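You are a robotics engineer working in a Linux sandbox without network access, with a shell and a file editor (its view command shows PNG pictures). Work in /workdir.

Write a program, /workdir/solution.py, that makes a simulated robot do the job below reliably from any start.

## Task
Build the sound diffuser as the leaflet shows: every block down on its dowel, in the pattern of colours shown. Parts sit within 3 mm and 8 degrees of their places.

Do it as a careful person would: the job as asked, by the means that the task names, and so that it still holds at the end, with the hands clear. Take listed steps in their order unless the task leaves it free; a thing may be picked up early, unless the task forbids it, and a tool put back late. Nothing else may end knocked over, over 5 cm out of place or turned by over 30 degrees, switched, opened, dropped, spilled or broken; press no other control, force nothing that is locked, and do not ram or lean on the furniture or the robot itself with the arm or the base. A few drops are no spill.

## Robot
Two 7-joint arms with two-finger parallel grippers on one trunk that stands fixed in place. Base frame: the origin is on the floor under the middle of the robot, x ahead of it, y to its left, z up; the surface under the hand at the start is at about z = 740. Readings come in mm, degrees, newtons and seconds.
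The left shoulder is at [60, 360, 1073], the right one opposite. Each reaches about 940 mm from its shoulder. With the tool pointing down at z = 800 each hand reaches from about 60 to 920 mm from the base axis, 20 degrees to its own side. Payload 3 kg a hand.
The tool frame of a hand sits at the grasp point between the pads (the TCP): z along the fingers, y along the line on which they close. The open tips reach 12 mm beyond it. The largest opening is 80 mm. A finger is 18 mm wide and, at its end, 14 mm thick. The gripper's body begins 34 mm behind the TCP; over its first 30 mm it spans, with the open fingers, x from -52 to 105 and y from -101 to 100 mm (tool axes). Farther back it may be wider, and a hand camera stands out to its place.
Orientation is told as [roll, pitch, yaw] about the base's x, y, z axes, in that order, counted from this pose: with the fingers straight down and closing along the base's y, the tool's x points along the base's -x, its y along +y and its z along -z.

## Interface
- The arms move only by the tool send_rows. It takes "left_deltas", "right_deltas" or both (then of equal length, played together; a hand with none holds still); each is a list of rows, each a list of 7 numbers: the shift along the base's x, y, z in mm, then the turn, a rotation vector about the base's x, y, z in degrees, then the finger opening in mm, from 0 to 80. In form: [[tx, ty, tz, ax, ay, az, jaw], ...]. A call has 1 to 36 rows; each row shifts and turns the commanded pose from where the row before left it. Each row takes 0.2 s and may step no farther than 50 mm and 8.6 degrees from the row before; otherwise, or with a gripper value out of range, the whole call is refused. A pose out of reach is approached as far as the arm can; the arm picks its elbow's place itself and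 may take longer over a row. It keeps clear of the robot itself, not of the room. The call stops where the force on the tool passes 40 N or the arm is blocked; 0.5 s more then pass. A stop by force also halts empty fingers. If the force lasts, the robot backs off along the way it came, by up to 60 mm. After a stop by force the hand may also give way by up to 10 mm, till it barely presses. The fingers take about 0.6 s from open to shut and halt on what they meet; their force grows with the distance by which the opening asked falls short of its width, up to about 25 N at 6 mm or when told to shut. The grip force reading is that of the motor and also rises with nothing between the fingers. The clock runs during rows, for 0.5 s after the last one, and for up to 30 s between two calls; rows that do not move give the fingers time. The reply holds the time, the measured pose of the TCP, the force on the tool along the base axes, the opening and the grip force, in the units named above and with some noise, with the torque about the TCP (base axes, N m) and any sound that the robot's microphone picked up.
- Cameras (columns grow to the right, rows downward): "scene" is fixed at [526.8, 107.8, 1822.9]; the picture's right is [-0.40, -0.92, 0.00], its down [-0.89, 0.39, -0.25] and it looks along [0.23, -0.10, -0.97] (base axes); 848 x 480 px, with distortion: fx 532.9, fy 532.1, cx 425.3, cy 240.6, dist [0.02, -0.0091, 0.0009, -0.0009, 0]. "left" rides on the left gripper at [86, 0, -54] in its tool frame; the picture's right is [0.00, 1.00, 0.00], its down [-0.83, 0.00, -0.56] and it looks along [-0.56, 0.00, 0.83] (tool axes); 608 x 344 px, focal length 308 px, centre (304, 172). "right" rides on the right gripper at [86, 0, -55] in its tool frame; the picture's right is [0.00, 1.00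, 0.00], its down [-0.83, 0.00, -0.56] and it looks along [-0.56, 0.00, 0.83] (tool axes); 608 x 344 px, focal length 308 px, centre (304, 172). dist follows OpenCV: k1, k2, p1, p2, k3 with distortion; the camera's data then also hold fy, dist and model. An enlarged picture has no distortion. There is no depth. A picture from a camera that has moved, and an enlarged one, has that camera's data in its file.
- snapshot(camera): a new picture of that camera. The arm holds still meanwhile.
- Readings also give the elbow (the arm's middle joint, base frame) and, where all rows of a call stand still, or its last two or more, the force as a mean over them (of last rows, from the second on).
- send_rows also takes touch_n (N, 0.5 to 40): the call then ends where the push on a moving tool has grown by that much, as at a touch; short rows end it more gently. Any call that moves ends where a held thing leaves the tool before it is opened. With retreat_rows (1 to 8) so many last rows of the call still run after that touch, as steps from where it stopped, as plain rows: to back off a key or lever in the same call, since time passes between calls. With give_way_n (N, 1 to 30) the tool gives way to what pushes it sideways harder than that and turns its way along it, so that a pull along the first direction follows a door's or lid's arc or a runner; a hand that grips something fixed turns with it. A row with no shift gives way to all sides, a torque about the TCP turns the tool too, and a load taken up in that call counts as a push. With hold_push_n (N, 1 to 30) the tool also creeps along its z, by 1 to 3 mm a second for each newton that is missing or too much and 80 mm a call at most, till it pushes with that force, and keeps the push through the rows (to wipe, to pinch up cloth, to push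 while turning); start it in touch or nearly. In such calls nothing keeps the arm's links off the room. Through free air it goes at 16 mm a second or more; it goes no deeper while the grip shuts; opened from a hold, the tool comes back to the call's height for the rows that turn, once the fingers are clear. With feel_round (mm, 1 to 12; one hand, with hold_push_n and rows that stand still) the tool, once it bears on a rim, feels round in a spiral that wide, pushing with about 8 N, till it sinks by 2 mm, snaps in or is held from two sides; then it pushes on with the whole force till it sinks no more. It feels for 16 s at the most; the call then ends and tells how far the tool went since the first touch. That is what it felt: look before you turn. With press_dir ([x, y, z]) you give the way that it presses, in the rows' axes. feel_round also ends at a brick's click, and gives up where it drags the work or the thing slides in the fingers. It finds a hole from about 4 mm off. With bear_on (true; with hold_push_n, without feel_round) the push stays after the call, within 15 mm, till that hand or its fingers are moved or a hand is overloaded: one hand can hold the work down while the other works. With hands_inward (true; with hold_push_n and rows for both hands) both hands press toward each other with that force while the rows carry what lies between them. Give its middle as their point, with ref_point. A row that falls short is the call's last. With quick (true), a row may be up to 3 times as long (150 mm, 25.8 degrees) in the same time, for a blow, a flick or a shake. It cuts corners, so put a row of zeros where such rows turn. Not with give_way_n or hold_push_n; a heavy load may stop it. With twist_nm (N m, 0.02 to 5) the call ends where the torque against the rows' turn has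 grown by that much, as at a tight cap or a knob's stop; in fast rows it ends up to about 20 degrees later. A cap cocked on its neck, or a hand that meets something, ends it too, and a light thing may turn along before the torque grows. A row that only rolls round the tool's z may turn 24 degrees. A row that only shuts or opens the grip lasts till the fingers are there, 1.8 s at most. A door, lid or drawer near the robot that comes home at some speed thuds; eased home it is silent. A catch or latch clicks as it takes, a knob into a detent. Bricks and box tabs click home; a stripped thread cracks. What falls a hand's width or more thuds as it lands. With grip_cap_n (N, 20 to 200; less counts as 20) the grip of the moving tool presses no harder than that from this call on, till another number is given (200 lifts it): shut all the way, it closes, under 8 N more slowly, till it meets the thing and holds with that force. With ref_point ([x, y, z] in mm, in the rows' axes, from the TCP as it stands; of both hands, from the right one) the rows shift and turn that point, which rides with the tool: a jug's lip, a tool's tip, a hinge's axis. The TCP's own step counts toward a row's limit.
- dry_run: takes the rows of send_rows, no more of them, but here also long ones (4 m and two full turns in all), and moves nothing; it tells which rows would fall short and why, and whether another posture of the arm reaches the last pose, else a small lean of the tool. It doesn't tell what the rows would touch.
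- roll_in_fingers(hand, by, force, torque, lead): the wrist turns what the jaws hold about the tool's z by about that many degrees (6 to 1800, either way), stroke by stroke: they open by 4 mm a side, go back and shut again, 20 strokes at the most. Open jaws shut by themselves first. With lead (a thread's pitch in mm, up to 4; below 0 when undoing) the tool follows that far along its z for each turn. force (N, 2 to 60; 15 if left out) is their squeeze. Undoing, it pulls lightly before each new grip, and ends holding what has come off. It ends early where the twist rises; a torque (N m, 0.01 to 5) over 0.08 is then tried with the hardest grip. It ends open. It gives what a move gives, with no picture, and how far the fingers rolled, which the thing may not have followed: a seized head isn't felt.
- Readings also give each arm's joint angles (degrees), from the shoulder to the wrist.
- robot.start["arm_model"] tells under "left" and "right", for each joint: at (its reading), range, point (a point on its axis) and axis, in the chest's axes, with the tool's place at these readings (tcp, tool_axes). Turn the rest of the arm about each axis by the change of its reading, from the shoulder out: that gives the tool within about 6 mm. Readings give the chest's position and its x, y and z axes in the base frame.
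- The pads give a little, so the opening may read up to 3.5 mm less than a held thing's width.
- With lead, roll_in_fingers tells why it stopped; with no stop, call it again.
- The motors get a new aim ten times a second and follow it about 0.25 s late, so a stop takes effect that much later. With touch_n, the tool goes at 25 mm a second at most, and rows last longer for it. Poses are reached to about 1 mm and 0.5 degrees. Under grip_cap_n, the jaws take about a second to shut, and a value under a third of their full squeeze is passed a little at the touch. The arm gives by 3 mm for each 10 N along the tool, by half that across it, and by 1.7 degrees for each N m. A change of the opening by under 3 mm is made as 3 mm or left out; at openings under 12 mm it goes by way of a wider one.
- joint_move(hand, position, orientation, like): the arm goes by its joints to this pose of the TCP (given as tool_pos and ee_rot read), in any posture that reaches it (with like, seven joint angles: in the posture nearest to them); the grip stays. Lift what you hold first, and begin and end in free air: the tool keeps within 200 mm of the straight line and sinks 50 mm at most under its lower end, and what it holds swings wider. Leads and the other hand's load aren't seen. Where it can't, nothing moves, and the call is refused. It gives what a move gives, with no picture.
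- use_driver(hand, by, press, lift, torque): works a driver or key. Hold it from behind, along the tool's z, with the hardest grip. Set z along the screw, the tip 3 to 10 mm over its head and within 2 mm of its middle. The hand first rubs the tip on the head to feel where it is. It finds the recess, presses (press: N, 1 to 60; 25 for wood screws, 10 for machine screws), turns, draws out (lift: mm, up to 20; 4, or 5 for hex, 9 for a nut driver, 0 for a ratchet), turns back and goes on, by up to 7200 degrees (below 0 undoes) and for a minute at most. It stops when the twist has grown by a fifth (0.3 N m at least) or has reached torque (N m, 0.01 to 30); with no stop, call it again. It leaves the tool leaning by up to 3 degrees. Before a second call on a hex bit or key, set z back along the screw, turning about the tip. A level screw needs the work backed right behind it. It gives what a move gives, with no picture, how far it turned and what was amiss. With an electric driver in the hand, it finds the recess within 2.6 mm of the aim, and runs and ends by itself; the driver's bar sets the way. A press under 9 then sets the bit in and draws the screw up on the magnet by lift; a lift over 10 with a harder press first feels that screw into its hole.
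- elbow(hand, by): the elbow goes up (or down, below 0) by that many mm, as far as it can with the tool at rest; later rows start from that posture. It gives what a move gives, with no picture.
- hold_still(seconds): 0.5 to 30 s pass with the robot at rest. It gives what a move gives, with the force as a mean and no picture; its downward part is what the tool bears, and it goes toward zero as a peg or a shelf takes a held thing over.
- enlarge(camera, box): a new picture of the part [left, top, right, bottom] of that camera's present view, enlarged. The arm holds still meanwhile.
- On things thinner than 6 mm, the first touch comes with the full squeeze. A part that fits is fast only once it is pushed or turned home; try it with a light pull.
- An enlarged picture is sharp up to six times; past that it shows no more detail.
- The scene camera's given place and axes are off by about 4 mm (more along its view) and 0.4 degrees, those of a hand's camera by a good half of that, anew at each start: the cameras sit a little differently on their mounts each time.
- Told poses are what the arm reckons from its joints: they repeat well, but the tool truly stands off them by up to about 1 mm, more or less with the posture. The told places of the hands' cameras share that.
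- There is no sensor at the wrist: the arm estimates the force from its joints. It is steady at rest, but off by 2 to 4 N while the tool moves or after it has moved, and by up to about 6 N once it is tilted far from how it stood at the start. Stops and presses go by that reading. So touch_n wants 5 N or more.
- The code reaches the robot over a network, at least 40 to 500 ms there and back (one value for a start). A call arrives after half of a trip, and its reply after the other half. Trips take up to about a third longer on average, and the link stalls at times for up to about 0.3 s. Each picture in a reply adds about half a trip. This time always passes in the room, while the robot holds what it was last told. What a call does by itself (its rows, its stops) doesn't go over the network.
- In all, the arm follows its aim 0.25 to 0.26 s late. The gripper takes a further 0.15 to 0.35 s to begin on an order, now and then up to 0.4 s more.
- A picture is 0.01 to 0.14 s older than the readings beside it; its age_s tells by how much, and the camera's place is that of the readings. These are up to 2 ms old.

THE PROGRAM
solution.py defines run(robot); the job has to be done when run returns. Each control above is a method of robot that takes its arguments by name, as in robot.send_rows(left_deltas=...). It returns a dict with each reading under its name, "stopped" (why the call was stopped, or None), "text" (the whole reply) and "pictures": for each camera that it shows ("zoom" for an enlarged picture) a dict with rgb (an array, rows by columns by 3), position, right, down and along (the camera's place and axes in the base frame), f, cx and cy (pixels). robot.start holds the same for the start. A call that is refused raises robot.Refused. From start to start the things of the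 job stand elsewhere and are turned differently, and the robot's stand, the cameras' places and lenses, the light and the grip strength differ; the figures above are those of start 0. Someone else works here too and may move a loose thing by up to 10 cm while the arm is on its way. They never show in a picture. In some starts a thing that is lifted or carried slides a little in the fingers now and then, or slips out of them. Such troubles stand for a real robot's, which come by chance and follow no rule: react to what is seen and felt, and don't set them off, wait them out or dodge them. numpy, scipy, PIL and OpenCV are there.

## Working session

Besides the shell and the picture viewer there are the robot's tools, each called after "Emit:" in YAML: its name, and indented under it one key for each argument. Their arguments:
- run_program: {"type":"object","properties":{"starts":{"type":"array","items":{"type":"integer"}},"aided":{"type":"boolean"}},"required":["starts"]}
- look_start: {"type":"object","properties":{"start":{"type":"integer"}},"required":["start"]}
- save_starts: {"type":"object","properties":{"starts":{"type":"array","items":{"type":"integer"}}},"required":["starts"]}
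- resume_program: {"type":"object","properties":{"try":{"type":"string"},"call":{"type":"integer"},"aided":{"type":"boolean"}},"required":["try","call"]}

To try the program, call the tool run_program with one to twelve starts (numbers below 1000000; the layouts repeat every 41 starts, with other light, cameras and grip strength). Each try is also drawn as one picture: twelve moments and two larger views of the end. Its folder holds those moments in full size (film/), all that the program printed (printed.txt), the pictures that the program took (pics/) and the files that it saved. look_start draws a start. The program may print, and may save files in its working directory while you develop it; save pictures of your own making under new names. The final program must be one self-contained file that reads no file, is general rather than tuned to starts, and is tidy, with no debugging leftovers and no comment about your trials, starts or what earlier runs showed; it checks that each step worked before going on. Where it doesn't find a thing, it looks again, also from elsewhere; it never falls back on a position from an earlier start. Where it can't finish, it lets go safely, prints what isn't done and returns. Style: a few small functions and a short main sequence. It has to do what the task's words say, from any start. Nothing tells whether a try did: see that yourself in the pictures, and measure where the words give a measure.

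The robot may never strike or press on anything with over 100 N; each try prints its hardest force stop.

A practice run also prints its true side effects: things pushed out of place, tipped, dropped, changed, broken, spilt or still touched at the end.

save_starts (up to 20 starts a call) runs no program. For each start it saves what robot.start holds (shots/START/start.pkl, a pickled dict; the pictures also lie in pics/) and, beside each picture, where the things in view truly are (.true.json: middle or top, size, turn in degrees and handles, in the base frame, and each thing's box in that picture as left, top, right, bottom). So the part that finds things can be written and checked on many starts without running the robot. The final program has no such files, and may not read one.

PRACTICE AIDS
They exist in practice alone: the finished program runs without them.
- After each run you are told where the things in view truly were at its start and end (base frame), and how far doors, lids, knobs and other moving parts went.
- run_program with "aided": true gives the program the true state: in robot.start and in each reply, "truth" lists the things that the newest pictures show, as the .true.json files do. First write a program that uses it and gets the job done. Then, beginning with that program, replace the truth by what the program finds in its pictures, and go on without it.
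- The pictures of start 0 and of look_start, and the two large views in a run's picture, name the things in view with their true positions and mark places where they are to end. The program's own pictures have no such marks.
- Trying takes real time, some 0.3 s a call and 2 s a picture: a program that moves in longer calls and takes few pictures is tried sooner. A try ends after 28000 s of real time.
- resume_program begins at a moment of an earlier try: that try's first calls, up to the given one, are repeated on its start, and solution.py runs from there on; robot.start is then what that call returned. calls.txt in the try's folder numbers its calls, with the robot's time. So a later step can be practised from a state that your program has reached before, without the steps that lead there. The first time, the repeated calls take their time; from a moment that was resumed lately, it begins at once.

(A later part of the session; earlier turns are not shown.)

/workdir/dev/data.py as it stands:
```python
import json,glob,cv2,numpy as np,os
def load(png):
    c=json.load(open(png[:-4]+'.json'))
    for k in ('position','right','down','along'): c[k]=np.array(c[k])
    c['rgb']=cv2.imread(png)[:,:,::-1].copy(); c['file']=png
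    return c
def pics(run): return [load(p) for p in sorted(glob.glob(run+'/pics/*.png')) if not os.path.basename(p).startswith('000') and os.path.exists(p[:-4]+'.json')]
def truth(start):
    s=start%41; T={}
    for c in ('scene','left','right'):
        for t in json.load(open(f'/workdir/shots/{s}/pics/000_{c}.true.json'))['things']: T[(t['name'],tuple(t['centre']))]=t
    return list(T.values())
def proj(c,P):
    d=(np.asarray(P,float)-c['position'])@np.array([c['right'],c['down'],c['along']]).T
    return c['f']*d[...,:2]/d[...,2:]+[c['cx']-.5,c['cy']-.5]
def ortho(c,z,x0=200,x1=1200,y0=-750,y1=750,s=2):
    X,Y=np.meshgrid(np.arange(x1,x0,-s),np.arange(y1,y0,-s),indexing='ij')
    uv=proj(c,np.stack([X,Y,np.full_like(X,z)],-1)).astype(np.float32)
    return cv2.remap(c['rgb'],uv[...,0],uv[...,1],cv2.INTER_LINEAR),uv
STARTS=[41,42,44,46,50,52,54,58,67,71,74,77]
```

```bash
cd /workdir; cat src/d_leaflet.py src/e_arm.py src/f_planning.py
```

```text
def quadrilaterals(view):
    """Dark four-sided outlines on a bright ground, corners clockwise from a long side."""
    light = view.rgb.mean(2)
    dark = (light < .55 * cv2.dilate(light, np.ones((41, 41)))).astype(np.uint8)
    for contour in cv2.findContours(dark, cv2.RETR_LIST, cv2.CHAIN_APPROX_NONE)[0]:
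        if cv2.contourArea(contour) > 700:
            filled = cv2.drawContours(np.zeros_like(dark), [contour], 0, 1, cv2.FILLED)
            size = int(cv2.contourArea(contour) ** .5 / 4) | 1
            core = cv2.findNonZero(cv2.morphologyEx(filled, cv2.MORPH_OPEN, np.ones((size, size))))
            if core is not None and len(core) > 700:
                corners = np.float32(cv2.approxPolyN(cv2.convexHull(core), 4)).reshape(-1, 2)
                if len(corners) == 4:
                    sides = norm(corners - np.roll(corners, -1, 0), axis=1)
                    yield from (np.roll(corners, -k - sides.argmax(), 0) for k in (0, 2))


def read_panel(view, corners):
    """Colours of a drawing of the frame from above, and how poorly it fits being one."""
    outer = np.float32([(-1, 1), (1, 1), (1, -1), (-1, -1)] * FRAME_HALF)
    to_picture = cv2.getPerspectiveTransform(outer, corners)

    def sample(points):
        pixels = cv2.perspectiveTransform(np.float32(points), to_picture)
        return cv2.remap(view.rgb, pixels, None, cv2.INTER_LINEAR, borderMode=cv2.BORDER_REPLICATE)

    spots = np.array(list(itertools.product((-1, 0, 1), repeat=2)))
    paper = np.median(sample([[(x, FRAME_HALF[1] + 14) for x in (-100, -60, 60, 100)]])[0], 0)
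    hanger = np.median(sample([6 * spots + (0, FRAME_HALF[1] + 10)])[0], 0)
    cells = sample([8 * spots + cell_pose(cell, 0)[:2, 3] for cell in CELLS])
    costs = colour_costs(cells, paper * (.5, .52, .55))
    costs = np.array([costs[colour].mean(1) for colour in HEIGHT])
    pattern = {cell: list(HEIGHT)[index] for cell, index in zip(CELLS, costs.argmin(0))}
    marked = hanger[2] / paper[2] < .7 * hanger[0] / paper[0] and len(set(pattern.values())) > 2
    return costs.min(0).max() if marked else np.inf, pattern, corners, paper


def find_panel(view):
    return min((read_panel(view, corners) for corners in quadrilaterals(view)),
               key=lambda reading: reading[0], default=(np.inf, None, None, None))


def leaflet_box(view, corners, paper):
    """The leaflet as an obstacle, from where its sheet stands on the table."""
    def on_table(pixels):
        rays = view.rays(pixels)
        return view.eye + rays * (TABLE - view.eye[2]) / np.minimum(rays[:, 2:], -.05)

    sheet = (abs(np.log((view.rgb + 3) / paper)) < .2).all(2).astype(np.uint8)
    patches = cv2.connectedComponents(cv2.morphologyEx(sheet, cv2.MORPH_CLOSE, np.ones((5, 5))))[1]
    around = cv2.polylines(np.zeros_like(sheet), [np.int32(corners)], True, 1, 11) & sheet
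    rows, columns = np.nonzero(patches == np.bincount(patches[around > 0]).argmax())
    ground = on_table(np.c_[columns, rows].astype(float))
    facing = max(map(turned, range(-20, 21)),
                 key=lambda turn: np.sum(ground @ turn[:3, 0] < (ground @ turn[:3, 0]).min() + 10))
    ground = apply(inv(facing), ground)
    foot = np.percentile(ground[:, 0], .2)
    sides = ground[ground[:, 0] < foot + 25, 1]
    lean = facing @ pose((foot, 0, TABLE), (0, 12, 0))
    return moved([span('leaflet', (0, sides.min(), 0), (150, sides.max(), 340))], lean)[0]


# ---------------------------------------------------------------- the arms

class Arm:
    """One arm with its gripper and camera."""

    def __init__(self, robot, side):
        self.robot, self.side, self.sign = robot, side, 1 if side == 'left' else -1
        self.shoulder = np.array([60, 360 * self.sign, 1073.])
        self.reading, self.jaw = robot.start, 80.
        self.told_mount = self.mount = self.grey = None
        self.held = None  # the gripped block, in the hand's frame

    @property
    def at(self):
        return pose(self.reading[self.side + '_tool_pos'], self.reading[self.side + '_ee_rot'])

    @property
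    def opening(self):
        return self.reading[self.side + '_opening']

    def wrist(self, poses):
        """The last joint's angle from the middle of its range, and the yaw at that middle."""
        x, y = np.moveaxis(poses[..., :2, 3] - self.shoulder[:2], -1, 0)
        middle = np.degrees(np.arctan2(y, x)) - 45 * self.sign
        yaw = np.degrees(np.arctan2(-poses[..., 0, 1], poses[..., 1, 1]))
        return (yaw - middle + 180) % 360 - 180, middle

    def stretch(self, poses):
        """Distance of the wrist from the shoulder."""
        up = poses[..., :3, 2]
        offset = poses[..., :3, 3] + 207 * up - self.shoulder
        return np.hypot((offset * up).sum(-1), norm(np.cross(offset, up), axis=-1) - 88)

    def reaches(self, poses, middle):
        """Whether the hand gets there with the wrist clear of the other arm and of the room."""
        stretch = np.array([self.stretch(poses), self.stretch(raised(poses, 150))])
        outward = self.sign * (poses[..., 1, 3] + 207 * poses[..., 1, 2] - middle)
        return (((stretch > FOLDED) & (stretch < STRETCH)).all(0) & (outward > -260) & (outward < 520) &
                (lean(poses) < 65) & (abs(self.wrist(poses)[0]) < 148 - .6 * lean(poses)))

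    def rows(self, targets, step):
        """Rows from the present pose through the targets, the wrist staying within its range."""
        last = self.at
        for target in targets:
            ends = [np.r_[at[:3, 3], angles_of(at)[:2], sum(self.wrist(at))] for at in (last, target)]
            shift, turn = norm((ends[1] - ends[0]).reshape(2, 3), axis=1)
            for state in np.linspace(*ends, 1 + int(np.ceil(max(shift / step, turn / 8))))[1:]:
                at = pose(state[:3], state[3:])
                turn = Rotation.from_matrix((at @ inv(last))[:3, :3]).as_rotvec(degrees=True)
                yield [*(at - last)[:3, 3].tolist(), *turn.tolist(), self.jaw]
                last = at
        yield [0.] * 6 + [self.jaw]

    def move(self, *targets, step=45, **options):
        """Moves through the targets; gives the reason if it was stopped."""
        rows = list(self.rows(targets, step))
        for first in range(0, len(rows), 36):
            self.reading = self.robot.send_rows(**{self.side + '_deltas': rows[first:first + 36]}, **options)
            if self.reading['stopped']:
                return self.reading['stopped']
        return None

    def go(self, *targets, slack=6, **options):
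        stop = self.move(*targets, **options)
        require(not stop, f'the {self.side} arm {stop}')
        require(norm((self.at - targets[-1])[:3, 3]) < slack, f'the {self.side} arm fell short')

    def set_jaw(self, opening):
        self.jaw = float(opening)
        self.move()

    def picture(self, box=None):
        if box:
            return self.robot.enlarge(camera=self.side, box=box)['pictures']['zoom']
        return self.robot.snapshot(camera=self.side)['pictures'][self.side]

    def find_mount(self, pictures):
        self.reading = self.robot.hold_still(seconds=.5)
        self.told_mount = inv(self.at) @ camera_pose(self.picture())
        self.grey = table_grey(pictures[0]['rgb'])
        self.mount = true_mount(pictures, self.told_mount, self.grey)

    def view(self, picture):
        hand = camera_pose(picture) @ inv(self.told_mount)
        return View(picture, hand @ self.mount, hand, self.opening, self.grey)

    def look(self, box=None):
        return self.view(self.picture(box))
# ---------------------------------------------------------------- planning

@dataclass
class Table:
    """What is known of the things on the table."""
    pattern: dict = field(default_factory=dict)
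    leaflet: Box = None
    frame: np.ndarray = None
    middle: float = 0.
    ground: np.ndarray = None
    trays: list = field(default_factory=list)
    blocks: list = field(default_factory=list)
    placed: dict = field(default_factory=dict)
    last_spot: np.ndarray = None
    setbacks: int = 0  # since a block was last set in

    def empty_cells(self, colour=None):
        return [cell for cell in CELLS if cell not in self.placed and colour in (None, self.pattern.get(cell))]

    def missing(self, colour):
        return len(self.empty_cells(colour)) - sum(block.kind == colour for block in self.blocks)

    def loose(self, without=None):
        return [block for block in self.blocks if block is not without]

    def things(self, without=None):
        return [self.leaflet] + self.loose(without) + moved(frame_boxes(self.placed), self.frame)

    def stands(self, block):
        """Whether a block is upright on the table or a tray."""
        foot = block.centre[2] - block.half[2]
        return lean(block.at) < 4 and abs(foot - level(block.centre, self.trays)) < 4


@dataclass
class Plan:
    """How an arm takes a block to its target; grip is the hand's pose on the block."""
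    score: float
    arm: Arm
    block: Box
    start: np.ndarray
    grip: np.ndarray
    target: np.ndarray
    cell: tuple
    in_the_way: Box


def grips(colour, standing):
    """Poses of the hand on a block, and how awkward each is."""
    block = block_at(colour, np.eye(4))
    top = block.half[2] - min(9, HEIGHT[colour] - 24)
    if standing:
        choices = itertools.product(range(-36, 37, 12), (0, -6, 6, -11, 11), (top, top + 3, top + 6))
    else:
        choices = itertools.product(range(-180, 180, 6), range(-18, 19, 6), (0, top, -top, top + 5, -top - 5))
    poses = np.array([pose((shift, 0, z), (0, tilt, 0)) for tilt, shift, z in choices])
    inset = (block.half - abs(poses @ (0, 0, -5, 1))[:, :3]).min(1)
    poses = poses[(inset > 5) & (gaps(poses, hand_boxes(80), [block])[:, 0] > 4)]
    return poses, abs(poses[:, 0, 3]) / 4 + (abs(poses[:, 2, 3]) - top).clip(0) / 2.5


def room(table, arms, poses, opening, least, block):
    """Clearance [arm, pose] of the hand, HOPELESS where clearing can't help, and the block in its way."""
    spot = poses.reshape(-1, 4, 4)[0, :3, 3]
    near = [box for box in [TABLE_TOP] + tray_boxes(table.trays) + table.things(block)
            if norm(box.centre - spot) < 260 + norm(box.half)]
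    usable = np.array([arm.reaches(poses, table.middle) for arm in arms])
    gap = np.zeros((*poses.shape[:-2], len(near)))
    gap[usable.any(0)] = gaps(poses[usable.any(0)], hand_boxes(opening), near)
    usable &= gap[..., [box not in table.blocks for box in near]].min(-1) >= least
    return np.where(usable, gap.min(-1), HOPELESS), np.array(near)[gap.argmin(-1)]


def strain(arms, poses):
    return np.array([(arm.wrist(poses)[0] / 150) ** 2 + (arm.stretch(poses) / STRETCH) ** 20 +
                     lean(poses) / 12 + (lean(poses) / 55) ** 4 for arm in arms])


def plans(table, arms, blocks, targets):
    """The best way for each block, all alike, to each (cell, pose) of the targets.

    After setbacks chance has a say in the choice of arm and turn, so that a failure isn't repeated.
    """
    choices, awkward = grips(blocks[0].kind, table.stands(blocks[0]))
    random = np.random.default_rng(table.setbacks)

    def rate(at, opening, least, plenty, block):
        poses = (at @ QUARTERS)[:, None] @ choices
        gap, limit = room(table, arms, poses, opening, least, block)
        score = np.minimum(gap, plenty) - strain(arms, poses) - (gap < least) * (80 - 3 * gap)
        score += random.uniform(0, 2 * max(table.setbacks - 1, 0), (len(arms), len(QUARTERS), 1))
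        return score, np.where(gap < least, limit, None)

    ends = [rate(at, RELEASE - 1, 1, 5, blocks[0] if len(blocks) == 1 else None) for _, at in targets]
    for block in blocks:
        take, at_start = rate(block.at, APPROACH, 3, 9, block)
        for (cell, at), (put, at_end) in zip(targets, ends):
            own_side = np.array([arm.sign * at[1, 3] / 300 for arm in arms])
            scores = take[:, :, None] + put[:, None] - awkward + own_side[:, None, None, None]
            a, i, j, g = np.unravel_index(scores.argmax(), scores.shape)
            yield Plan(scores.max() - lean(at) / 3, arms[a], block, block.at @ QUARTERS[i], choices[g],
                       at @ QUARTERS[j], cell, at_start[a, i, g] or at_end[a, j, g])


def free_spots(table, block, keep_clear=()):
    """Roomy places to stand a block where both arms reach; a fallen one may be laid there too."""
    points = MAP[::7, ::7][table.ground[::7, ::7]]
    floors = np.array([pose((*point, level(point, table.trays))) for point in points])
    post = span('post', (-20, -20, 0), (20, 20, 100))
    gap = gaps(floors, [post], [table.leaflet, frame_body(table.frame), *table.loose(block), *keep_clear]).min(1)
    score = np.minimum(gap, 90) - norm(points - (480, 0), axis=1) / 8
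    score[(gap < 35) | (norm(points - block.centre[:2], axis=1) < 50)] = -np.inf
    attitudes = [pose((0, 0, block.half[2]))]
    if not table.stands(block):
        attitudes += [pose((0, 0, WIDTH / 2), (0, -90, yaw)) for yaw in (-40, 40)]
    spots = []
    while len(spots) < 8 * len(attitudes) and np.isfinite(score.max()):
        spots += [(None, floors[score.argmax()] @ attitude) for attitude in attitudes]
        score[norm(points - points[score.argmax()], axis=1) < 100] = -np.inf
    require(spots, 'there is no room to stand a block')
    return spots


def best_plan(table, arms, blocks, targets, keep_clear=(), depth=0):
    """A move to one of the targets or, failing that, one that makes way for it."""
    plan = max(plans(table, arms, blocks, targets), key=lambda plan: plan.score)
    if plan.in_the_way is None:
        return plan
    require(depth < 3, f'a {plan.block.kind} block cannot be gripped')
    block = plan.in_the_way if plan.score > HOPELESS else plan.block
    return best_plan(table, arms, [block], free_spots(table, block, keep_clear), keep_clear, depth + 1)


def next_plan(table, arms):
    """Stands up what has fallen; else sets in a block of the colour whose turn it is."""
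    for block in table.blocks:
        if not table.stands(block):
            return best_plan(table, arms, [block], free_spots(table, block))
    colour = next(colour for colour in HEIGHT if table.empty_cells(colour))
    blocks = [block for block in table.blocks if block.kind == colour]
    require(blocks, f'no {colour} block is in sight')
    seats = [(cell, table.frame @ seat(cell, colour)) for cell in table.empty_cells(colour)]
    return best_plan(table, arms, blocks, seats)


def way_down(placed, cell):
    """Points over a seat, in the frame's axes, that pass each neighbour's top edge at a distance.

    The gaps are hardly wider than a block, so it may brush the taller neighbours it has passed.
    """
    shifts = np.array(list(itertools.product(np.arange(-2.5, 2.6, .5), repeat=2)))
    around = [(HEIGHT[colour], abs((cell_pose(other, 0) - cell_pose(cell, 0))[:2, 3] - shifts) - WIDTH)
              for other, colour in placed.items() if norm(np.subtract(other, cell)) < 2]
    way = []
    for top in sorted({height for height, _ in around}, reverse=True):
        risk = sum(expit(-2 * gap).prod(1) for height, gap in around if height == top)
        brushing = sum((-.4 - gap.max(1)).clip(0) for height, gap in around if height > top)
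        shift = shifts[np.argmin(np.log(risk + .002) + 6 * brushing + norm(shifts, axis=1) / 5)]
        way += [(*shift, top + 5), (*shift, top - 3)]
    return np.array(way + [(0, 0, DOWEL_TOP - FLOOR_TOP + 6), (0, 0, -3)])


def frame_body(at):
    return Box('frame', raised(at, 18), np.append(FRAME_HALF, 15))


def along(at, shift):
    return np.array([pose(part * shift) @ at for part in np.linspace(0, 1, 16)])


def plan_pull(table, arms):
    """The shift that best brings the empty cells into reach, and the blocks in its way."""
    seats = np.array([table.frame @ cell_pose(cell, 120) for cell in table.empty_cells()])
    things = [table.leaflet] + table.trays + table.blocks
    fixed = np.array([thing not in table.blocks for thing in things])
    near_edge = max(MAP[table.ground.mean(1) > .2, 0, 0].min() - 25, 330)
    options = []
    for shift in map(np.array, itertools.product(range(0, -330, -15), range(-60, 61, 12), [0])):
        gap = gaps(along(table.frame, shift), [frame_body(np.eye(4))], things)
        pinched = gap.min(0) < np.minimum(gap[0] - .5, np.where(fixed, 8, 15))
        if not shift.any() or not (pinched[fixed].any() or
                                   (frame_body(table.frame).corners + shift)[:, 0].min() < near_edge):
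            far = np.array([arm.stretch(pose(shift) @ seats) > STRETCH - 15 for arm in arms])
            cost = .3 * far.sum() + 3 * far.all(0).sum() + 2 * pinched.sum() + norm(shift) / 100 + shift.any()
            options.append((cost, shift, list(itertools.compress(things, pinched))))
    return min(options, key=lambda option: option[0])[1:]


def rim_grips():
    """Poses of the hand astride the rim, between two dowels."""
    (a, b), z = FRAME_HALF - RIM / 2, FLOOR_TOP + 13.5
    spots = [(k * PITCH, s * b, 0) for k in range(-2, 3) for s in (-1, 1)]
    spots += [(s * a, k * PITCH / 2, 90) for k in (-1, 1) for s in (-1, 1)]
    return [pose((x, y, z), (0, 0, yaw + flip)) for x, y, yaw in spots for flip in (0, 180)]


def plan_rim_grip(table, arms, shift):
    """The arm and grip that pull the frame most nearly through its middle, if any is free."""
    inside = [box for box in frame_boxes(table.placed) if box.kind in HEIGHT] + [TABLE_TOP]
    options = []
    for arm, grip in itertools.product(arms, rim_grips()):
        path, hand = along(table.frame @ grip, shift), hand_boxes(RIM_OPENING)
        gap = min(gaps(path, hand, [table.leaflet] + tray_boxes(table.trays) + table.blocks).min(),
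                  gaps(grip[None], hand, inside).min())
        if gap > 2 and arm.reaches(path, table.middle).all():
            lever = norm(np.cross((path[0] - table.frame)[:3, 3] * (1, 1, 0), unit(shift)))
            options.append((lever / 15 - min(gap, 10) / 3 + strain([arm], path).max(), arm, grip))
    return min(options, key=lambda option: option[0], default=(0, None, None))[1:]
```

```bash
cd /workdir; cat src/g_actions.py src/z_debug.py
```

```text
# ---------------------------------------------------------------- moving and looking

def travel(arm, table, target):
    """Up, across over everything, to above the target; turns are made away from the leaflet."""
    held = [arm.held] if holds_block(arm) else []
    body = hand_boxes(80) + held
    hang = max(-(box.corners @ at[2, :3]).min() for box in body for at in (arm.at, target))
    height = TABLE + FLOOR_TOP + max(HEIGHT.values()) + 25 + hang
    limit = min(720, table.leaflet.corners[:, 0].min() - 130) if table.leaflet else 720
    ends = [at_height(at, max(height, at[2, 3])) for at in (arm.at, target)]
    back = [pose((min(0, limit - at[0, 3]), 0, 0)) @ at for at in ends]
    arm.go(ends[0], *back, ends[1], step=30 if held else 45, slack=80)


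def make_way(arms, table, working):
    for arm in arms:
        rest = pose((600, table.middle + 400 * arm.sign, 1050))
        if arm is not working and norm(arm.at - rest) > 5:
            travel(arm, table, rest)


def views_of(pictures):
    return [arm.view(picture) for arm in pictures for picture in pictures[arm]]


def calibrate(pictures):
    """Finds how each camera sits on its hand: its place by the fingers, its aim by the frame."""
    for arm in pictures:
        arm.find_mount(pictures[arm])
    for _ in range(2):
        frame = find_frame(views_of(pictures), {})
        for arm in pictures:
            arm.mount = inv(aim_error([*map(arm.view, pictures[arm])], frame)) @ arm.mount


def look_over(arms, table):
    """Pictures of the whole table by each arm, from somewhat different places after each setback."""
    aside = pose((-20 * (table.setbacks % 3), 0, 25 * (table.setbacks % 2)))
    pictures = {}
    for arm in arms:
        make_way(arms, table, arm)
        arm.jaw, pictures[arm] = 80., []
        for x, y, z, pitch, yaw in VIEWPOINTS:
            travel(arm, table, aside @ pose((x, table.middle + y * arm.sign, z), (0, pitch, yaw)))
            pictures[arm].append(arm.picture())
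    return pictures


def look_round(arms, table, spot):
    """Close pictures of a spot from all the sides that the nearer arm gets to."""
    arm = arms[int(spot[1] < table.middle)]
    make_way(arms, table, arm)
    arm.jaw = 80.
    stations = np.array([pose((*spot[:2], max(905, spot[2] + 120)), (0, 0, yaw)) @ pose((-back, 0, 0), (0, pitch, 0))
                         for yaw, back, pitch in zip(range(0, 360, 45), [100, 10] * 4, [0, 15] * 4)])
    clear = gaps(stations, hand_boxes(80), [table.leaflet])[:, 0] > 25
    stations = stations[clear & arm.reaches(stations, table.middle)]
    views = []
    for station in stations[arm.wrist(stations)[0].argsort()]:
        travel(arm, table, station)
        views.append(arm.look())
    return views


def read_leaflet(arms, table):
    """Reads the pattern twice, the second time enlarged."""
    arm = arms[1]
    make_way(arms, table, arm)
    for x, y in ((600, 0), (540, -80), (640, 80), (640, -150)):
        travel(arm, table, pose((x, table.middle + y, 1100), (0, -22, 0)))
        view = arm.look()
        misfit, pattern, corners, paper = find_panel(view)
        if misfit < 0:
            box = np.r_[corners.min(0) - 30, corners.max(0) + 30].clip(0, view.labels.shape[::-1] * 2)
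            if find_panel(arm.look(box.astype(int).tolist()))[1] == pattern:
                table.pattern, table.leaflet = pattern, leaflet_box(view, corners, paper)
                return
    raise Setback('the leaflet could not be read')


def examine(arms, table, colour, spot, far_views=()):
    """Looks closely for a block at a spot and notes it, as set in if it is down in a cell of its colour."""
    views = look_round(arms, table, spot)
    block = find_stray(views if len(views) > 3 else views + list(far_views), colour, spot, table.things())
    if block is None:
        return
    for cell in table.empty_cells(colour):
        offset = inv(table.frame @ seat(cell, colour)) @ block.at
        if norm(offset[:3, 3]) < 3.5 and lean(offset) < 4 and abs((angles_of(offset)[2] + 45) % 90 - 45) < 5:
            table.placed[cell] = colour
            return
    if table.stands(block):
        block.at = upright(block.at, level(block.centre, table.trays) + block.half[2])
    table.blocks.append(block)


def first_survey(arms, table):
    pictures = look_over(arms, table)
    calibrate(pictures)
    views = views_of(pictures)
    table.trays = find_trays(views)
    if len(table.trays) == 2:
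        table.middle = np.mean([tray.centre[1] for tray in table.trays])
    read_leaflet(arms, table)
    table.frame = find_frame(views, {})
    wanted = {colour: table.missing(colour) for colour in HEIGHT}
    table.blocks = find_standing(views, wanted, table.trays, [table.leaflet, frame_body(table.frame)])
    return views


def survey(arms, table):
    """Finds the frame and the loose blocks; what has changed since the last time is examined."""
    if table.frame is None:
        views = first_survey(arms, table)
    else:
        views = views_of(look_over(arms, table))
        table.frame = find_frame(views, table.placed, table.frame)
        table.blocks = [block for block in table.blocks if still_there(views, block, table.things(block))]
    table.ground = find_ground(views)
    for colour in reversed(HEIGHT):
        spots = stray_spots(views, colour, table.things(), table.last_spot)
        for _ in range(table.missing(colour) + 2):
            if table.missing(colour):
                examine(arms, table, colour, next(spots), views)


# ---------------------------------------------------------------- handling

def holds_block(arm):
    return arm.jaw == 0 and abs(arm.opening - WIDTH) < 4


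def withdrawn(at, distance):
    """The hand drawn up from a grip, its pads keeping in their planes."""
    return pose(distance * unit(np.array([0, 0, 1]) - at[:3, 1] * at[2, 1])) @ at


def pick(table, plan):
    """Takes the block, looking at it from on high and again from just above it."""
    arm, block = plan.arm, replace(plan.block, at=plan.start)
    table.blocks.remove(plan.block)
    arm.jaw = APPROACH
    travel(arm, table, withdrawn(block.at @ plan.grip, 40))
    for distance in (40, 0):
        seen, support = refit([arm.look()], block, (2.5, 2.5, 1.5, 0, 0, 5), table.things(), 16)
        require(support > .5 and norm(seen.centre - block.centre) < 9, f'a {block.kind} block is not where it was')
        block.at = at_height(seen.at, block.centre[2])
        grasp = block.at @ plan.grip
        arm.go(at_height(withdrawn(grasp, 40), arm.at[2, 3]), withdrawn(grasp, distance), touch_n=9)
    arm.held = replace(block, at=inv(arm.at) @ block.at)
    arm.set_jaw(0)
    require(holds_block(arm), f'the fingers missed a {block.kind} block')


def check_hold(arm, view):
    """Notes how the block sits in the fingers now."""
    require(holds_block(arm), f'a {arm.held.kind} block slipped out')
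    for doubt, reach in (((2, .6, 2, .3, 1.2, .4), 24), ((4, .6, 5, .3, 5, .4), 50)):
        at, support = fit([view], [arm.held], view.hand, doubt, reach=reach)
        if support > .55:
            arm.held = moved([arm.held], inv(view.hand) @ at)[0]
            return


def check_frame(table, view, others, doubt):
    at, support = fit([view], frame_boxes(table.placed), table.frame, doubt, others, 16)
    require(support > .5 and norm((at - table.frame)[:3, 3]) < 12, 'the frame is not where it was')
    table.frame = upright(at, TABLE)
    return at


def lower(arm, *targets):
    arm.move(*targets, step=2.5, touch_n=9)
    require(holds_block(arm), f'a {arm.held.kind} block slipped out')


def settle(arm, home, way):
    """Lowers the held block along the way, a little aside where it catches; tells if it is down."""
    for nudge in [*NUDGES, *NUDGES[:3] * 1.5]:
        short = arm.at[2, 3] - home[2, 3]
        lower(arm, *(pose(point + nudge) @ home for point in way if point[2] < short + 3))
        if arm.at[2, 3] - home[2, 3] < 3.5:
            return True
        arm.move(raised(arm.at, 6), step=6)
    return False


def release(arm):
    arm.set_jaw(RELEASE)
    require(arm.opening > WIDTH + 2, 'the fingers did not open')
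    arm.go(raised(arm.at, 35), step=18, slack=15)


def insert(table, plan):
    """Lines the block up over its dowel, by pictures that show both, and lowers it home."""
    arm, place = plan.arm, inv(table.frame) @ plan.target
    travel(arm, table, plan.target @ inv(arm.held.at))
    for _ in range(4):
        view = arm.look()
        check_hold(arm, view)
        frame = check_frame(table, view, table.loose() + moved([arm.held], view.hand), (2, 2, 1.5, .15, .15, 1))
        home = at_height(frame, (frame[2, 3] + TABLE) / 2) @ place @ inv(arm.held.at)
        way = way_down(table.placed, plan.cell) @ table.frame[:3, :3].T
        entry = raised(pose(way[0]) @ home, 2)
        close = norm((entry - arm.at)[:3, 3]) < 5
        arm.go(at_height(entry, max(arm.at[2, 3], entry[2, 3])), entry, step=25)
        if close and settle(arm, home, way):
            table.placed[plan.cell], table.setbacks = arm.held.kind, 0
            return release(arm)
        arm.go(at_height(arm.at, entry[2, 3]), step=10)
    raise Setback(f'a {arm.held.kind} block would not go down on its dowel')


def put_down(table, arm, target):
    """Sets the held block down on a free place."""
    travel(arm, table, target @ inv(arm.held.at))
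    check_hold(arm, arm.look())
    home = target @ inv(arm.held.at)
    arm.go(at_height(home, arm.at[2, 3]), raised(home, 15), touch_n=9)
    lower(arm, raised(home, -3))
    release(arm)


def carry_out(table, arms, plan):
    make_way(arms, table, plan.arm)
    table.last_spot = plan.block.centre
    pick(table, plan)
    try:
        if plan.cell is not None:
            return insert(table, plan)
        put_down(table, plan.arm, plan.target)
    except Setback:
        table.last_spot = plan.arm.at[:3, 3]
        if holds_block(plan.arm):
            table.last_spot = plan.block.centre
            put_down(table, plan.arm, plan.start)
        raise
    table.last_spot = plan.target[:3, 3]
    if table.stands(plan.block):
        table.blocks.append(replace(plan.block, at=plan.target))
    else:
        examine(arms, table, plan.block.kind, table.last_spot)
        require(not table.missing(plan.block.kind), f'a {plan.block.kind} block is not where it was put')


def pull_frame(table, arms):
    """Draws the frame nearer by its rim where cells are out of reach, clearing its way first."""
    shift, in_the_way = plan_pull(table, arms)
    if not shift.any():
        return
    lane = [frame_body(at) for at in along(table.frame, shift)]
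    while any(block in table.blocks for block in in_the_way):
        block = next(block for block in in_the_way if block in table.blocks)
        carry_out(table, arms, best_plan(table, arms, [block], free_spots(table, block, lane), lane))
    arm, grip = plan_rim_grip(table, arms, shift)
    if arm is None:
        return
    make_way(arms, table, arm)
    arm.jaw = RIM_OPENING
    travel(arm, table, table.frame @ grip)
    for lift in (40, 0):
        check_frame(table, arm.look(), table.loose(), (3, 3, 0, 0, 0, 1))
        arm.go(at_height(table.frame @ grip, arm.at[2, 3]), raised(table.frame @ grip, lift), touch_n=9)
    arm.set_jaw(0)
    require(abs(arm.opening - RIM) < 4, 'the fingers missed the rim')
    arm.go(pose(shift) @ arm.at, step=8, touch_n=20)
    arm.set_jaw(RIM_OPENING)
    table.frame = pose(shift) @ table.frame
    travel(arm, table, arm.at)
    check_frame(table, arm.look(), table.loose(), (3, 3, 0, 0, 0, 2))


def back_off(arm):
    """Sets down what a hand still holds, lets go and takes the hand straight up."""
    if holds_block(arm):
        arm.move(at_height(arm.at, TABLE + 15), step=5, touch_n=9)
    if arm.jaw == 0:
        arm.set_jaw(min(80., arm.opening + 6))
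    arm.move(at_height(arm.at, max(arm.at[2, 3], 930)), step=20)


# ---------------------------------------------------------------- the job

def set_next_block(table, arms):
    for _ in range(8):
        plan = next_plan(table, arms)
        carry_out(table, arms, plan)
        if plan.cell is not None:
            return
    raise Setback('the blocks keep getting in the way')


def inspect(arms, table):
    """Looks round the full frame; a block not seen down in its place counts as lost."""
    views = look_round(arms, table, raised(table.frame, 120)[:3, 3])
    table.frame = find_frame(views, table.placed, table.frame)
    parts = moved(frame_boxes(table.placed), table.frame)
    for cell, block in zip(CELLS, parts[-len(CELLS):]):
        if not looks_seated(views, block, [box for box in parts if box is not block]):
            table.last_spot = block.centre
            del table.placed[cell]
    require(not table.empty_cells(), 'not every block is down in its place')


def build(arms, table):
    survey(arms, table)
    if table.empty_cells() and all(map(table.stands, table.blocks)):
        pull_frame(table, arms)
    while table.empty_cells():
        set_next_block(table, arms)
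    inspect(arms, table)
    make_way(arms, table, None)


def run(robot):
    arms, table = [Arm(robot, 'left'), Arm(robot, 'right')], Table()
    for _ in range(4 * PATIENCE):
        try:
            return build(arms, table)
        except Exception as trouble:  # whatever it is, the hands let go before anything else
            print(f'Setback: {trouble}.')
        for arm in arms:
            back_off(arm)
        table.setbacks += 1
        if table.setbacks == PATIENCE:
            break
    print('Not done. Cells (row, column) without their block:', table.empty_cells())


# ======== debug wrapper
DROPS = {}
import pickle, builtins, time as _time
_log=open('log.txt','w')
def dprint(*a,**k): builtins.print(*a,**k,file=_log,flush=True)
def print(*a,**k): builtins.print(_n[0],*[str(x)[:110] for x in a],**k); dprint('##',_n[0],*a,**k)
np.set_printoptions(precision=2, suppress=True, linewidth=220)
import warnings; warnings.simplefilter('ignore')
def six(m): return np.r_[m[:3,3], angles_of(m)]
def plain(bs): return [(b.kind,b.at,b.half,b.radius) for b in bs]
_n=[0]; _E=[1e3]; _T=[None]; _drop=[None]; _ins=[0]
_picture=Arm.picture
def picture(self,box=None):
    p=dict(_picture(self,box)); p['n']=_n[0]; return p
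Arm.picture=picture
_tm=true_mount
def true_mount(pictures,mount,grey):
    m=_tm(pictures,mount,grey); dprint('MOUNT',_n[0],six(mount),(inv(mount)@m)[:3,3]); return m
_ae=aim_error
def aim_error(views,frame):
    _quiet[0]+=1; r=_ae(views,frame); _quiet[0]-=1; dprint('AIM',angles_of(r)); return r
_ff=find_frame
def find_frame(views,placed,*g):
    r=_ff(views,placed,*g); dprint('FRAME',six(r)[[0,1,5]],'%.2f'%_fit(views,frame_boxes(placed),r,(1,1,0,0,0,.5))[1]); return r
_view=Arm.view
def view(self,p):
    v=_view(self,p); v.n=p['n']
    pickle.dump((v.matrix,v.hand,self.opening,v.grey),open('view_%04d.pkl'%v.n,'wb'))
    return v
Arm.view=view
_fit=fit; _quiet=[0]
def fit(views, parts, at, doubt, others=(), reach=10):
    r=_fit(views, parts, at, doubt, others, reach)
    if len(views)==1 and not _quiet[0]:
        dprint('   fit',_n[0],parts[0].kind,six(inv(at)@r[0]),'%.2f'%r[1]); pickle.dump((plain(parts),at,doubt,plain(others),reach),open('fit_%04d_%s.pkl'%(_n[0],parts[0].kind),'wb'))
    return r
_move=Arm.move
def move(self,*t,**k):
    r=_move(self,*t,**k); d=self.reading; s=self.side
    if s=='left' and _T[0] and _T[0].frame is not None: _E[0]=min(_E[0],_T[0].middle+640-d['left_elbow'][1])
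    extra=[l[:150] for l in d['text'].split('\n') if l and not l.startswith(('left_','right_','chest','time','left joints','right joints','stopped'))]
    aim=t[-1] if t else self.at
    if r or k.get('touch_n') or extra or norm((self.at-aim)[:3,3])>4:
        dprint('  mv',_n[0],s[0],'t%.0f'%d['time'],six(self.at).round(1),'err',(six(self.at)-six(aim)).round(1)[:3],'F',d[s+'_wrist_force'],'w',d[s+'_opening'],(r or '')[:70],extra or '')
    return r
Arm.move=move
_rows=Arm.rows
def rows(self,targets,step):
    R=list(_rows(self,targets,step))
    if _drop[0] is not None and self.jaw==0 and len(R)>8:
        for r in R[int(_drop[0]*(len(R)-1)):]: r[6]=52.
        R+=[[0.]*6+[52.]]*2+[[0.]*7]*4; _drop[0]=None
    return R
Arm.rows=rows
_insert=insert
def insert(table,plan):
    _ins[0]+=1; _drop[0]=DROPS.get(_ins[0]); return _insert(table,plan)
_settle=settle
def settle(arm,home,way):
    n=_n[0]; r=_settle(arm,home,way); dprint('SETTLE',n,_n[0]-n,r,'%.1f'%(arm.at-home)[2,3]); return r
_carry=carry_out
def carry_out(table,arms,p):
    dprint('PLAN',_n[0],p.arm.side,p.block.kind,p.block.centre.round(),'->',p.cell,p.target[:3,3].round(),'lean %.0f>%.0f'%(lean(p.start),lean(p.target)),'grip',six(p.grip)[[0,2]],'%.0f>%.0f'%(lean(p.start@p.grip),lean(p.target@p.grip)),'score %.1f'%p.score,'wall %.0f'%_E[0])
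    _carry(table,arms,p)
_pp=plan_pull
def plan_pull(t,a):
    r=_pp(t,a); dprint('PULL',six(t.frame),r[0],[b.centre.round() for b in r[1]]); return r
_lk=likeliest
def likeliest(*a):
    _quiet[0]+=1; r=_lk(*a); _quiet[0]-=1
    if r[0]>.25 or a[2][3]: dprint('%s %.2f'%(r[1].kind[:2],r[0]),r[1].centre[:2].round().astype(int),end='; ')
    return r
_fs=find_stray
def find_stray(views,colour,spot,known):
    pickle.dump(([v.n for v in views],colour,spot,plain(known)),open('stray_%04d.pkl'%_n[0],'wb')); t0=_time.time()
    dprint('\nSTRAY',_n[0],colour,spot,len(views),end=' '); b=_fs(views,colour,spot,known)
    dprint(b and (six(b.at).round(),'lean %.0f'%lean(b.at),'hole %.2f %.2f'%(hole_sign(views,b,known),hole_sign(views,replace(b,at=b.at@pose(angles=(180,0,0))),known))),'%.0fs'%(_time.time()-t0))
    return b
_ss=stray_spots
def stray_spots(views,colour,known,near):
    if _T[0].missing(colour): pickle.dump(([v.n for v in views],colour,plain(known),near),open('spots_%04d_%s.pkl'%(_n[0],colour),'wb'))
    return _ss(views,colour,known,near)
_sv=survey
def survey(arms,table):
    _T[0]=table; _sv(arms,table); dprint('\nSURVEY',_n[0],len(table.blocks),len(table.placed))
_ls=looks_seated
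def looks_seated(views,block,others):
    seen,support=refit(views,block,(.5,.5,6,0,0,1),others,16); r=_ls(views,block,others)
    dprint('SEATED',block.kind,block.centre.round(),(seen.centre-block.centre).round(1),'%.2f %.2f'%(support,share(views,block,[block.kind],others)),r); return r
_build=build
def build(arms,table):
    try: return _build(arms,table)
    except Setback: raise
    except Exception:
        import traceback; dprint(traceback.format_exc()); raise
class Counter:
    Refused=Exception
    def __init__(s,r): s.r=r; s.start=r.start; s.Refused=r.Refused
    def __getattr__(s,k):
        def f(**kw):
            _n[0]+=1; return getattr(s.r,k)(**kw)
        return f
_run=run
def run(robot):
    _run(Counter(robot)); t=_T[0]; print('wall %.0f'%_E[0],'cpu %.0f'%_time.process_time())
    pickle.dump((t.frame,t.placed,plain(t.blocks)),open('end.pkl','wb'))
```

```bash
cd /workdir; ls runs/016_start5 | head -20; head -c 1500 runs/016_start5/calls.txt; echo; cat dev/env.py dev/t_stray.py dev/t_edge.py dev/brief.sh
```

```text
calls.txt
end.pkl
film
film.png
fit_0028_floor.pkl
fit_0030_floor.pkl
fit_0036_floor.pkl
fit_0038_cream.pkl
fit_0040_cream.pkl
fit_0044_cream.pkl
fit_0044_floor.pkl
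fit_0047_cream.pkl
fit_0047_floor.pkl
fit_0054_cream.pkl
fit_0056_cream.pkl
fit_0115_cream.pkl
fit_0117_cream.pkl
fit_0121_cream.pkl
fit_0121_floor.pkl
fit_0124_cream.pkl
1 1.9 s send_rows
2 4.5 s send_rows
3 4.7 s snapshot
4 6.7 s send_rows
5 7.0 s snapshot
6 12.8 s send_rows
7 13.1 s snapshot
8 15.5 s send_rows
9 15.7 s snapshot
10 21.4 s send_rows
11 23.5 s send_rows
12 23.7 s snapshot
13 25.7 s send_rows
14 25.9 s snapshot
15 31.8 s send_rows
16 32.0 s snapshot
17 34.4 s send_rows
18 34.6 s snapshot
19 36.0 s hold_still
20 36.3 s snapshot
21 39.1 s hold_still
22 39.3 s snapshot
23 65.9 s send_rows
24 71.7 s send_rows
25 71.9 s snapshot
26 72.4 s enlarge
27 89.5 s send_rows
28 89.8 s snapshot
29 95.3 s send_rows
30 95.5 s snapshot
31 98.7 s send_rows
32 100.0 s send_rows
33 103.0 s send_rows
34 104.4 s send_rows
35 106.5 s send_rows
36 106.7 s snapshot
37 111.1 s send_rows
38 111.3 s snapshot
39 116.5 s send_rows
40 116.7 s snapshot
41 119.7 s send_rows
42 121.6 s send_rows
43 126.1 s send_rows
44 126.4 s snapshot
45 129.0 s send_rows
46 130.1 s send_rows
47 130.3 s snapshot
48 132.3 s send_rows
49 135.3 s send_rows
50 136.9 s send_rows
51 138.3 s send_rows
52 143.2 s send_rows
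53 145.5 s send_rows
54 145.7 s snapshot
55 151.0 s send_rows
56 151.2 s snapshot
57 154.3 s send_rows
58 156.6 s send_rows
59 162.9 s send_rows
60 163.1 s snapshot
61 164.6 s send_rows
62 166.0 s send_rows
63 166.9 s send_rows
64 169.8 s send_rows
65 170.1 s snapshot
66 172.1 s send_rows
67 172.3 s snapshot
68 178.0 s send_rows
69 178.2 s snapshot
70 180.5 s send_rows
71 180.8 s snapshot
72 186.4 s send_rows
73 188.4 s send_rows
74 188.6 s snapshot
75 190.6 s send_r
import glob,sys,pickle,time
sys.path.insert(0,'/workdir/dev')
exec(compile(''.join(open(f).read() for f in sorted(glob.glob('/workdir/src/[a-y]_*.py'))),'/workdir/dev/_all.py','exec'))
open('/workdir/dev/_all.py','w').write(''.join(open(f).read() for f in sorted(glob.glob('/workdir/src/[a-y]_*.py'))))
from data import load,pics,truth
np.set_printoptions(precision=2,suppress=True,linewidth=200)
def mount_of(s,side):
    d=pickle.load(open(f'/workdir/shots/{s}/start.pkl','rb'))
    return inv(pose(d[side+'_tool_pos'],d[side+'_ee_rot']))@camera_pose(d['pictures'][side]),d['pictures'][side]
def draw(view,p,col=(0,255,0),k=2,im=None,gamma=.7):
    if im is None: im=cv2.resize((255*(view.rgb[:,:,::-1]/255)**gamma).astype(np.uint8),None,fx=k,fy=k,interpolation=cv2.INTER_CUBIC)
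    for u in view.project(p): cv2.circle(im,tuple(np.round((u+.5)*k*8-4).astype(int).tolist()),8,col,-1,cv2.LINE_AA,3)
    return im
import re,os
def run_mount(run,side):
    c=load(f'{run}/pics/000_{side}.png'); return c
def start_hand(run,side):
    s=int(run.rsplit('start',1)[1])
    return None
def views_of(run,n=6):
    """views of a recorded run, the hand pose guessed from the nominal mount"""
    nominal=pose((-85.68,0,54.31),(145.78,0,90)); P=pics(run); out=[]; fix={}; grey={}
    for c in P[:n]:
        side='left' if 'left' in c['file'] else 'right'
        if side not in fix:
            grey[side]=table_grey(c["rgb"]); fix[side]=true_mount([p for p in P[:n] if side in p["file"]],nominal,grey[side])
        hand=camera_pose(c)@inv(nominal); out.append(View(c,hand@fix[side],hand,80,grey[side])); out[-1].pic=c
    return out
RUNS=sorted(glob.glob('/workdir/runs/009_*'))
def start_of(run): return int(run.rsplit('start',1)[1])
def call_pics(run):
    calls=[int(l.split()[0]) for l in open(run+'/calls.txt') if l.split()[-1] in('snapshot','enlarge') and l.split()[0].isdigit()]
    files=[p for p in sorted(glob.glob(run+'/pics/*.png'),key=lambda p:int(os.path.basename(p).split('_')[0])) if not os.path.basename(p).startswith('000') and os.path.exists(p[:-4]+'.json')]
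    return dict(zip(calls,files))
_cp={}
def load_view(run,n):
    if run not in _cp: _cp[run]=call_pics(run)
    matrix,hand,opening,grey=pickle.load(open(f'{run}/view_{n:04d}.pkl','rb'))
    c=load(_cp[run][n]); f=c['f']
    lens=np.array([[f,0,c['cx']-.5],[0,f,c['cy']-.5],[0,0,1]]); cam=inv(np.vstack([inv(lens)@matrix,[0,0,0,1]]))
    v=View(c,cam,hand,opening,grey); v.pic=c; v.cam=cam; v.opening=opening; v.n=n
    return v
def boxes(bs): return [Box(*b) for b in bs]
def load_fit(run,n,kind):
    parts,at,doubt,others,reach=pickle.load(open(f'{run}/fit_{n:04d}_{kind}.pkl','rb'))
    return load_view(run,n),boxes(parts),at,doubt,boxes(others),reach
def six(m): return np.r_[m[:3,3], angles_of(m)]
exec(open('/workdir/dev/env.py').read())
run=sys.argv[1]; n=int(sys.argv[2])
ns,colour,spot,known=pickle.load(open(f'{run}/stray_{n:04d}.pkl','rb')); known=boxes(known)
views=[load_view(run,k) for k in ns]
g=stray_guesses(views,colour,spot,known)
s,b=likeliest(views,g,(2,2,2,5,5,5),known)
_,sup=refit(views,b,(1,1,1,1,1,1),known,4)
print(ns,colour,spot,'sure %.2f'%s,six(b.at),'support %.2f share %.2f out %.2f'%(sup,share(views,b,[colour],known),stands_out(views,b,known)))
ims=[]
for v in views[:6]:
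    p,_=visible_outline(v,[b],known); im=draw(v,p,(0,255,0),k=3) if len(p) else draw(v,np.zeros((0,3)),k=3)
    c=v.project(b.centre)*3; x=int(np.clip(c[0]-200,0,1824-400)); y=int(np.clip(c[1]-200,0,1032-400)); ims.append(im[y:y+400,x:x+400])
    print(v.n,'%.2f'%refit([v],b,(1,1,1,1,1,1),known,4)[1],end='; ')
while len(ims)<6: ims.append(ims[0]*0)
cv2.imwrite('/workdir/view/a.png',np.vstack([np.hstack(ims[:3]),np.hstack(ims[3:6])]))
exec(open('/workdir/dev/env.py').read())
def edge_field(view, known, K=.15):
    level = cv2.blur(view.light, (9, 9)) + .03
    slope = (cv2.Sobel(view.light, -1, 1, 0) + 1j * cv2.Sobel(view.light, -1, 0, 1)) / level
    field = (slope ** 2).sum(2) / ((abs(slope) ** 2).sum(2) + K)
    field[view.covered([replace(box, half=box.half + 1.5) for box in known if box.kind not in ('floor','leaflet')] + view.fingers)] = 0
    return field
if __name__=='__main__':
  ims=[]
  for run,n,sel in (('runs/016_start5',101,slice(0,4)),('runs/016_start7',118,slice(0,4)),('runs/016_start5',700,slice(4,8))):
    f=[f for f in sorted(glob.glob(run+'/stray_*')) if int(f[-8:-4])<=n][-1]
    ns,colour,spot,known=pickle.load(open(f,'rb')); known=boxes(known); col=[]
    for k in ns[sel]:
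        v=load_view(run,k); F=edge_field(v,known)
        im=cv2.cvtColor(np.dstack([np.angle(F)%(2*np.pi)*180/2/np.pi,np.full(F.shape,200),abs(F)*255]).astype(np.uint8),cv2.COLOR_HSV2BGR)
        c=v.project([b for b in known if b.kind=='floor'][0].centre); x=int(np.clip(c[0]-200,0,208)); y=int(np.clip(c[1]-130,0,84))
        col.append(im[y:y+260,x:x+400])
    ims.append(np.vstack(col[:4]))
  cv2.imwrite('view/a.png',np.hstack(ims))
#!/bin/bash
# brief.sh run : the log without routine lines
grep -v "^   fit\|^SEATED\|^SETTLE [0-9]* [12] True\|^$\|^br \|^bl \|^or \|^cr \|^MOUNT\|^AIM\|^PULL.*\[0 0 0\]" $1/log.txt | awk '/^  mv/ && !/left the tool|reach|thud|blocked|limit/ {next} {print}' | sed 's/ wall [0-9]*//; s/(array//; s/  */ /g; s/\.[ ,]/ /g; s/stopped in row [0-9]* ([a-z]* hand): //' | cut -c1-${2:-200}
```

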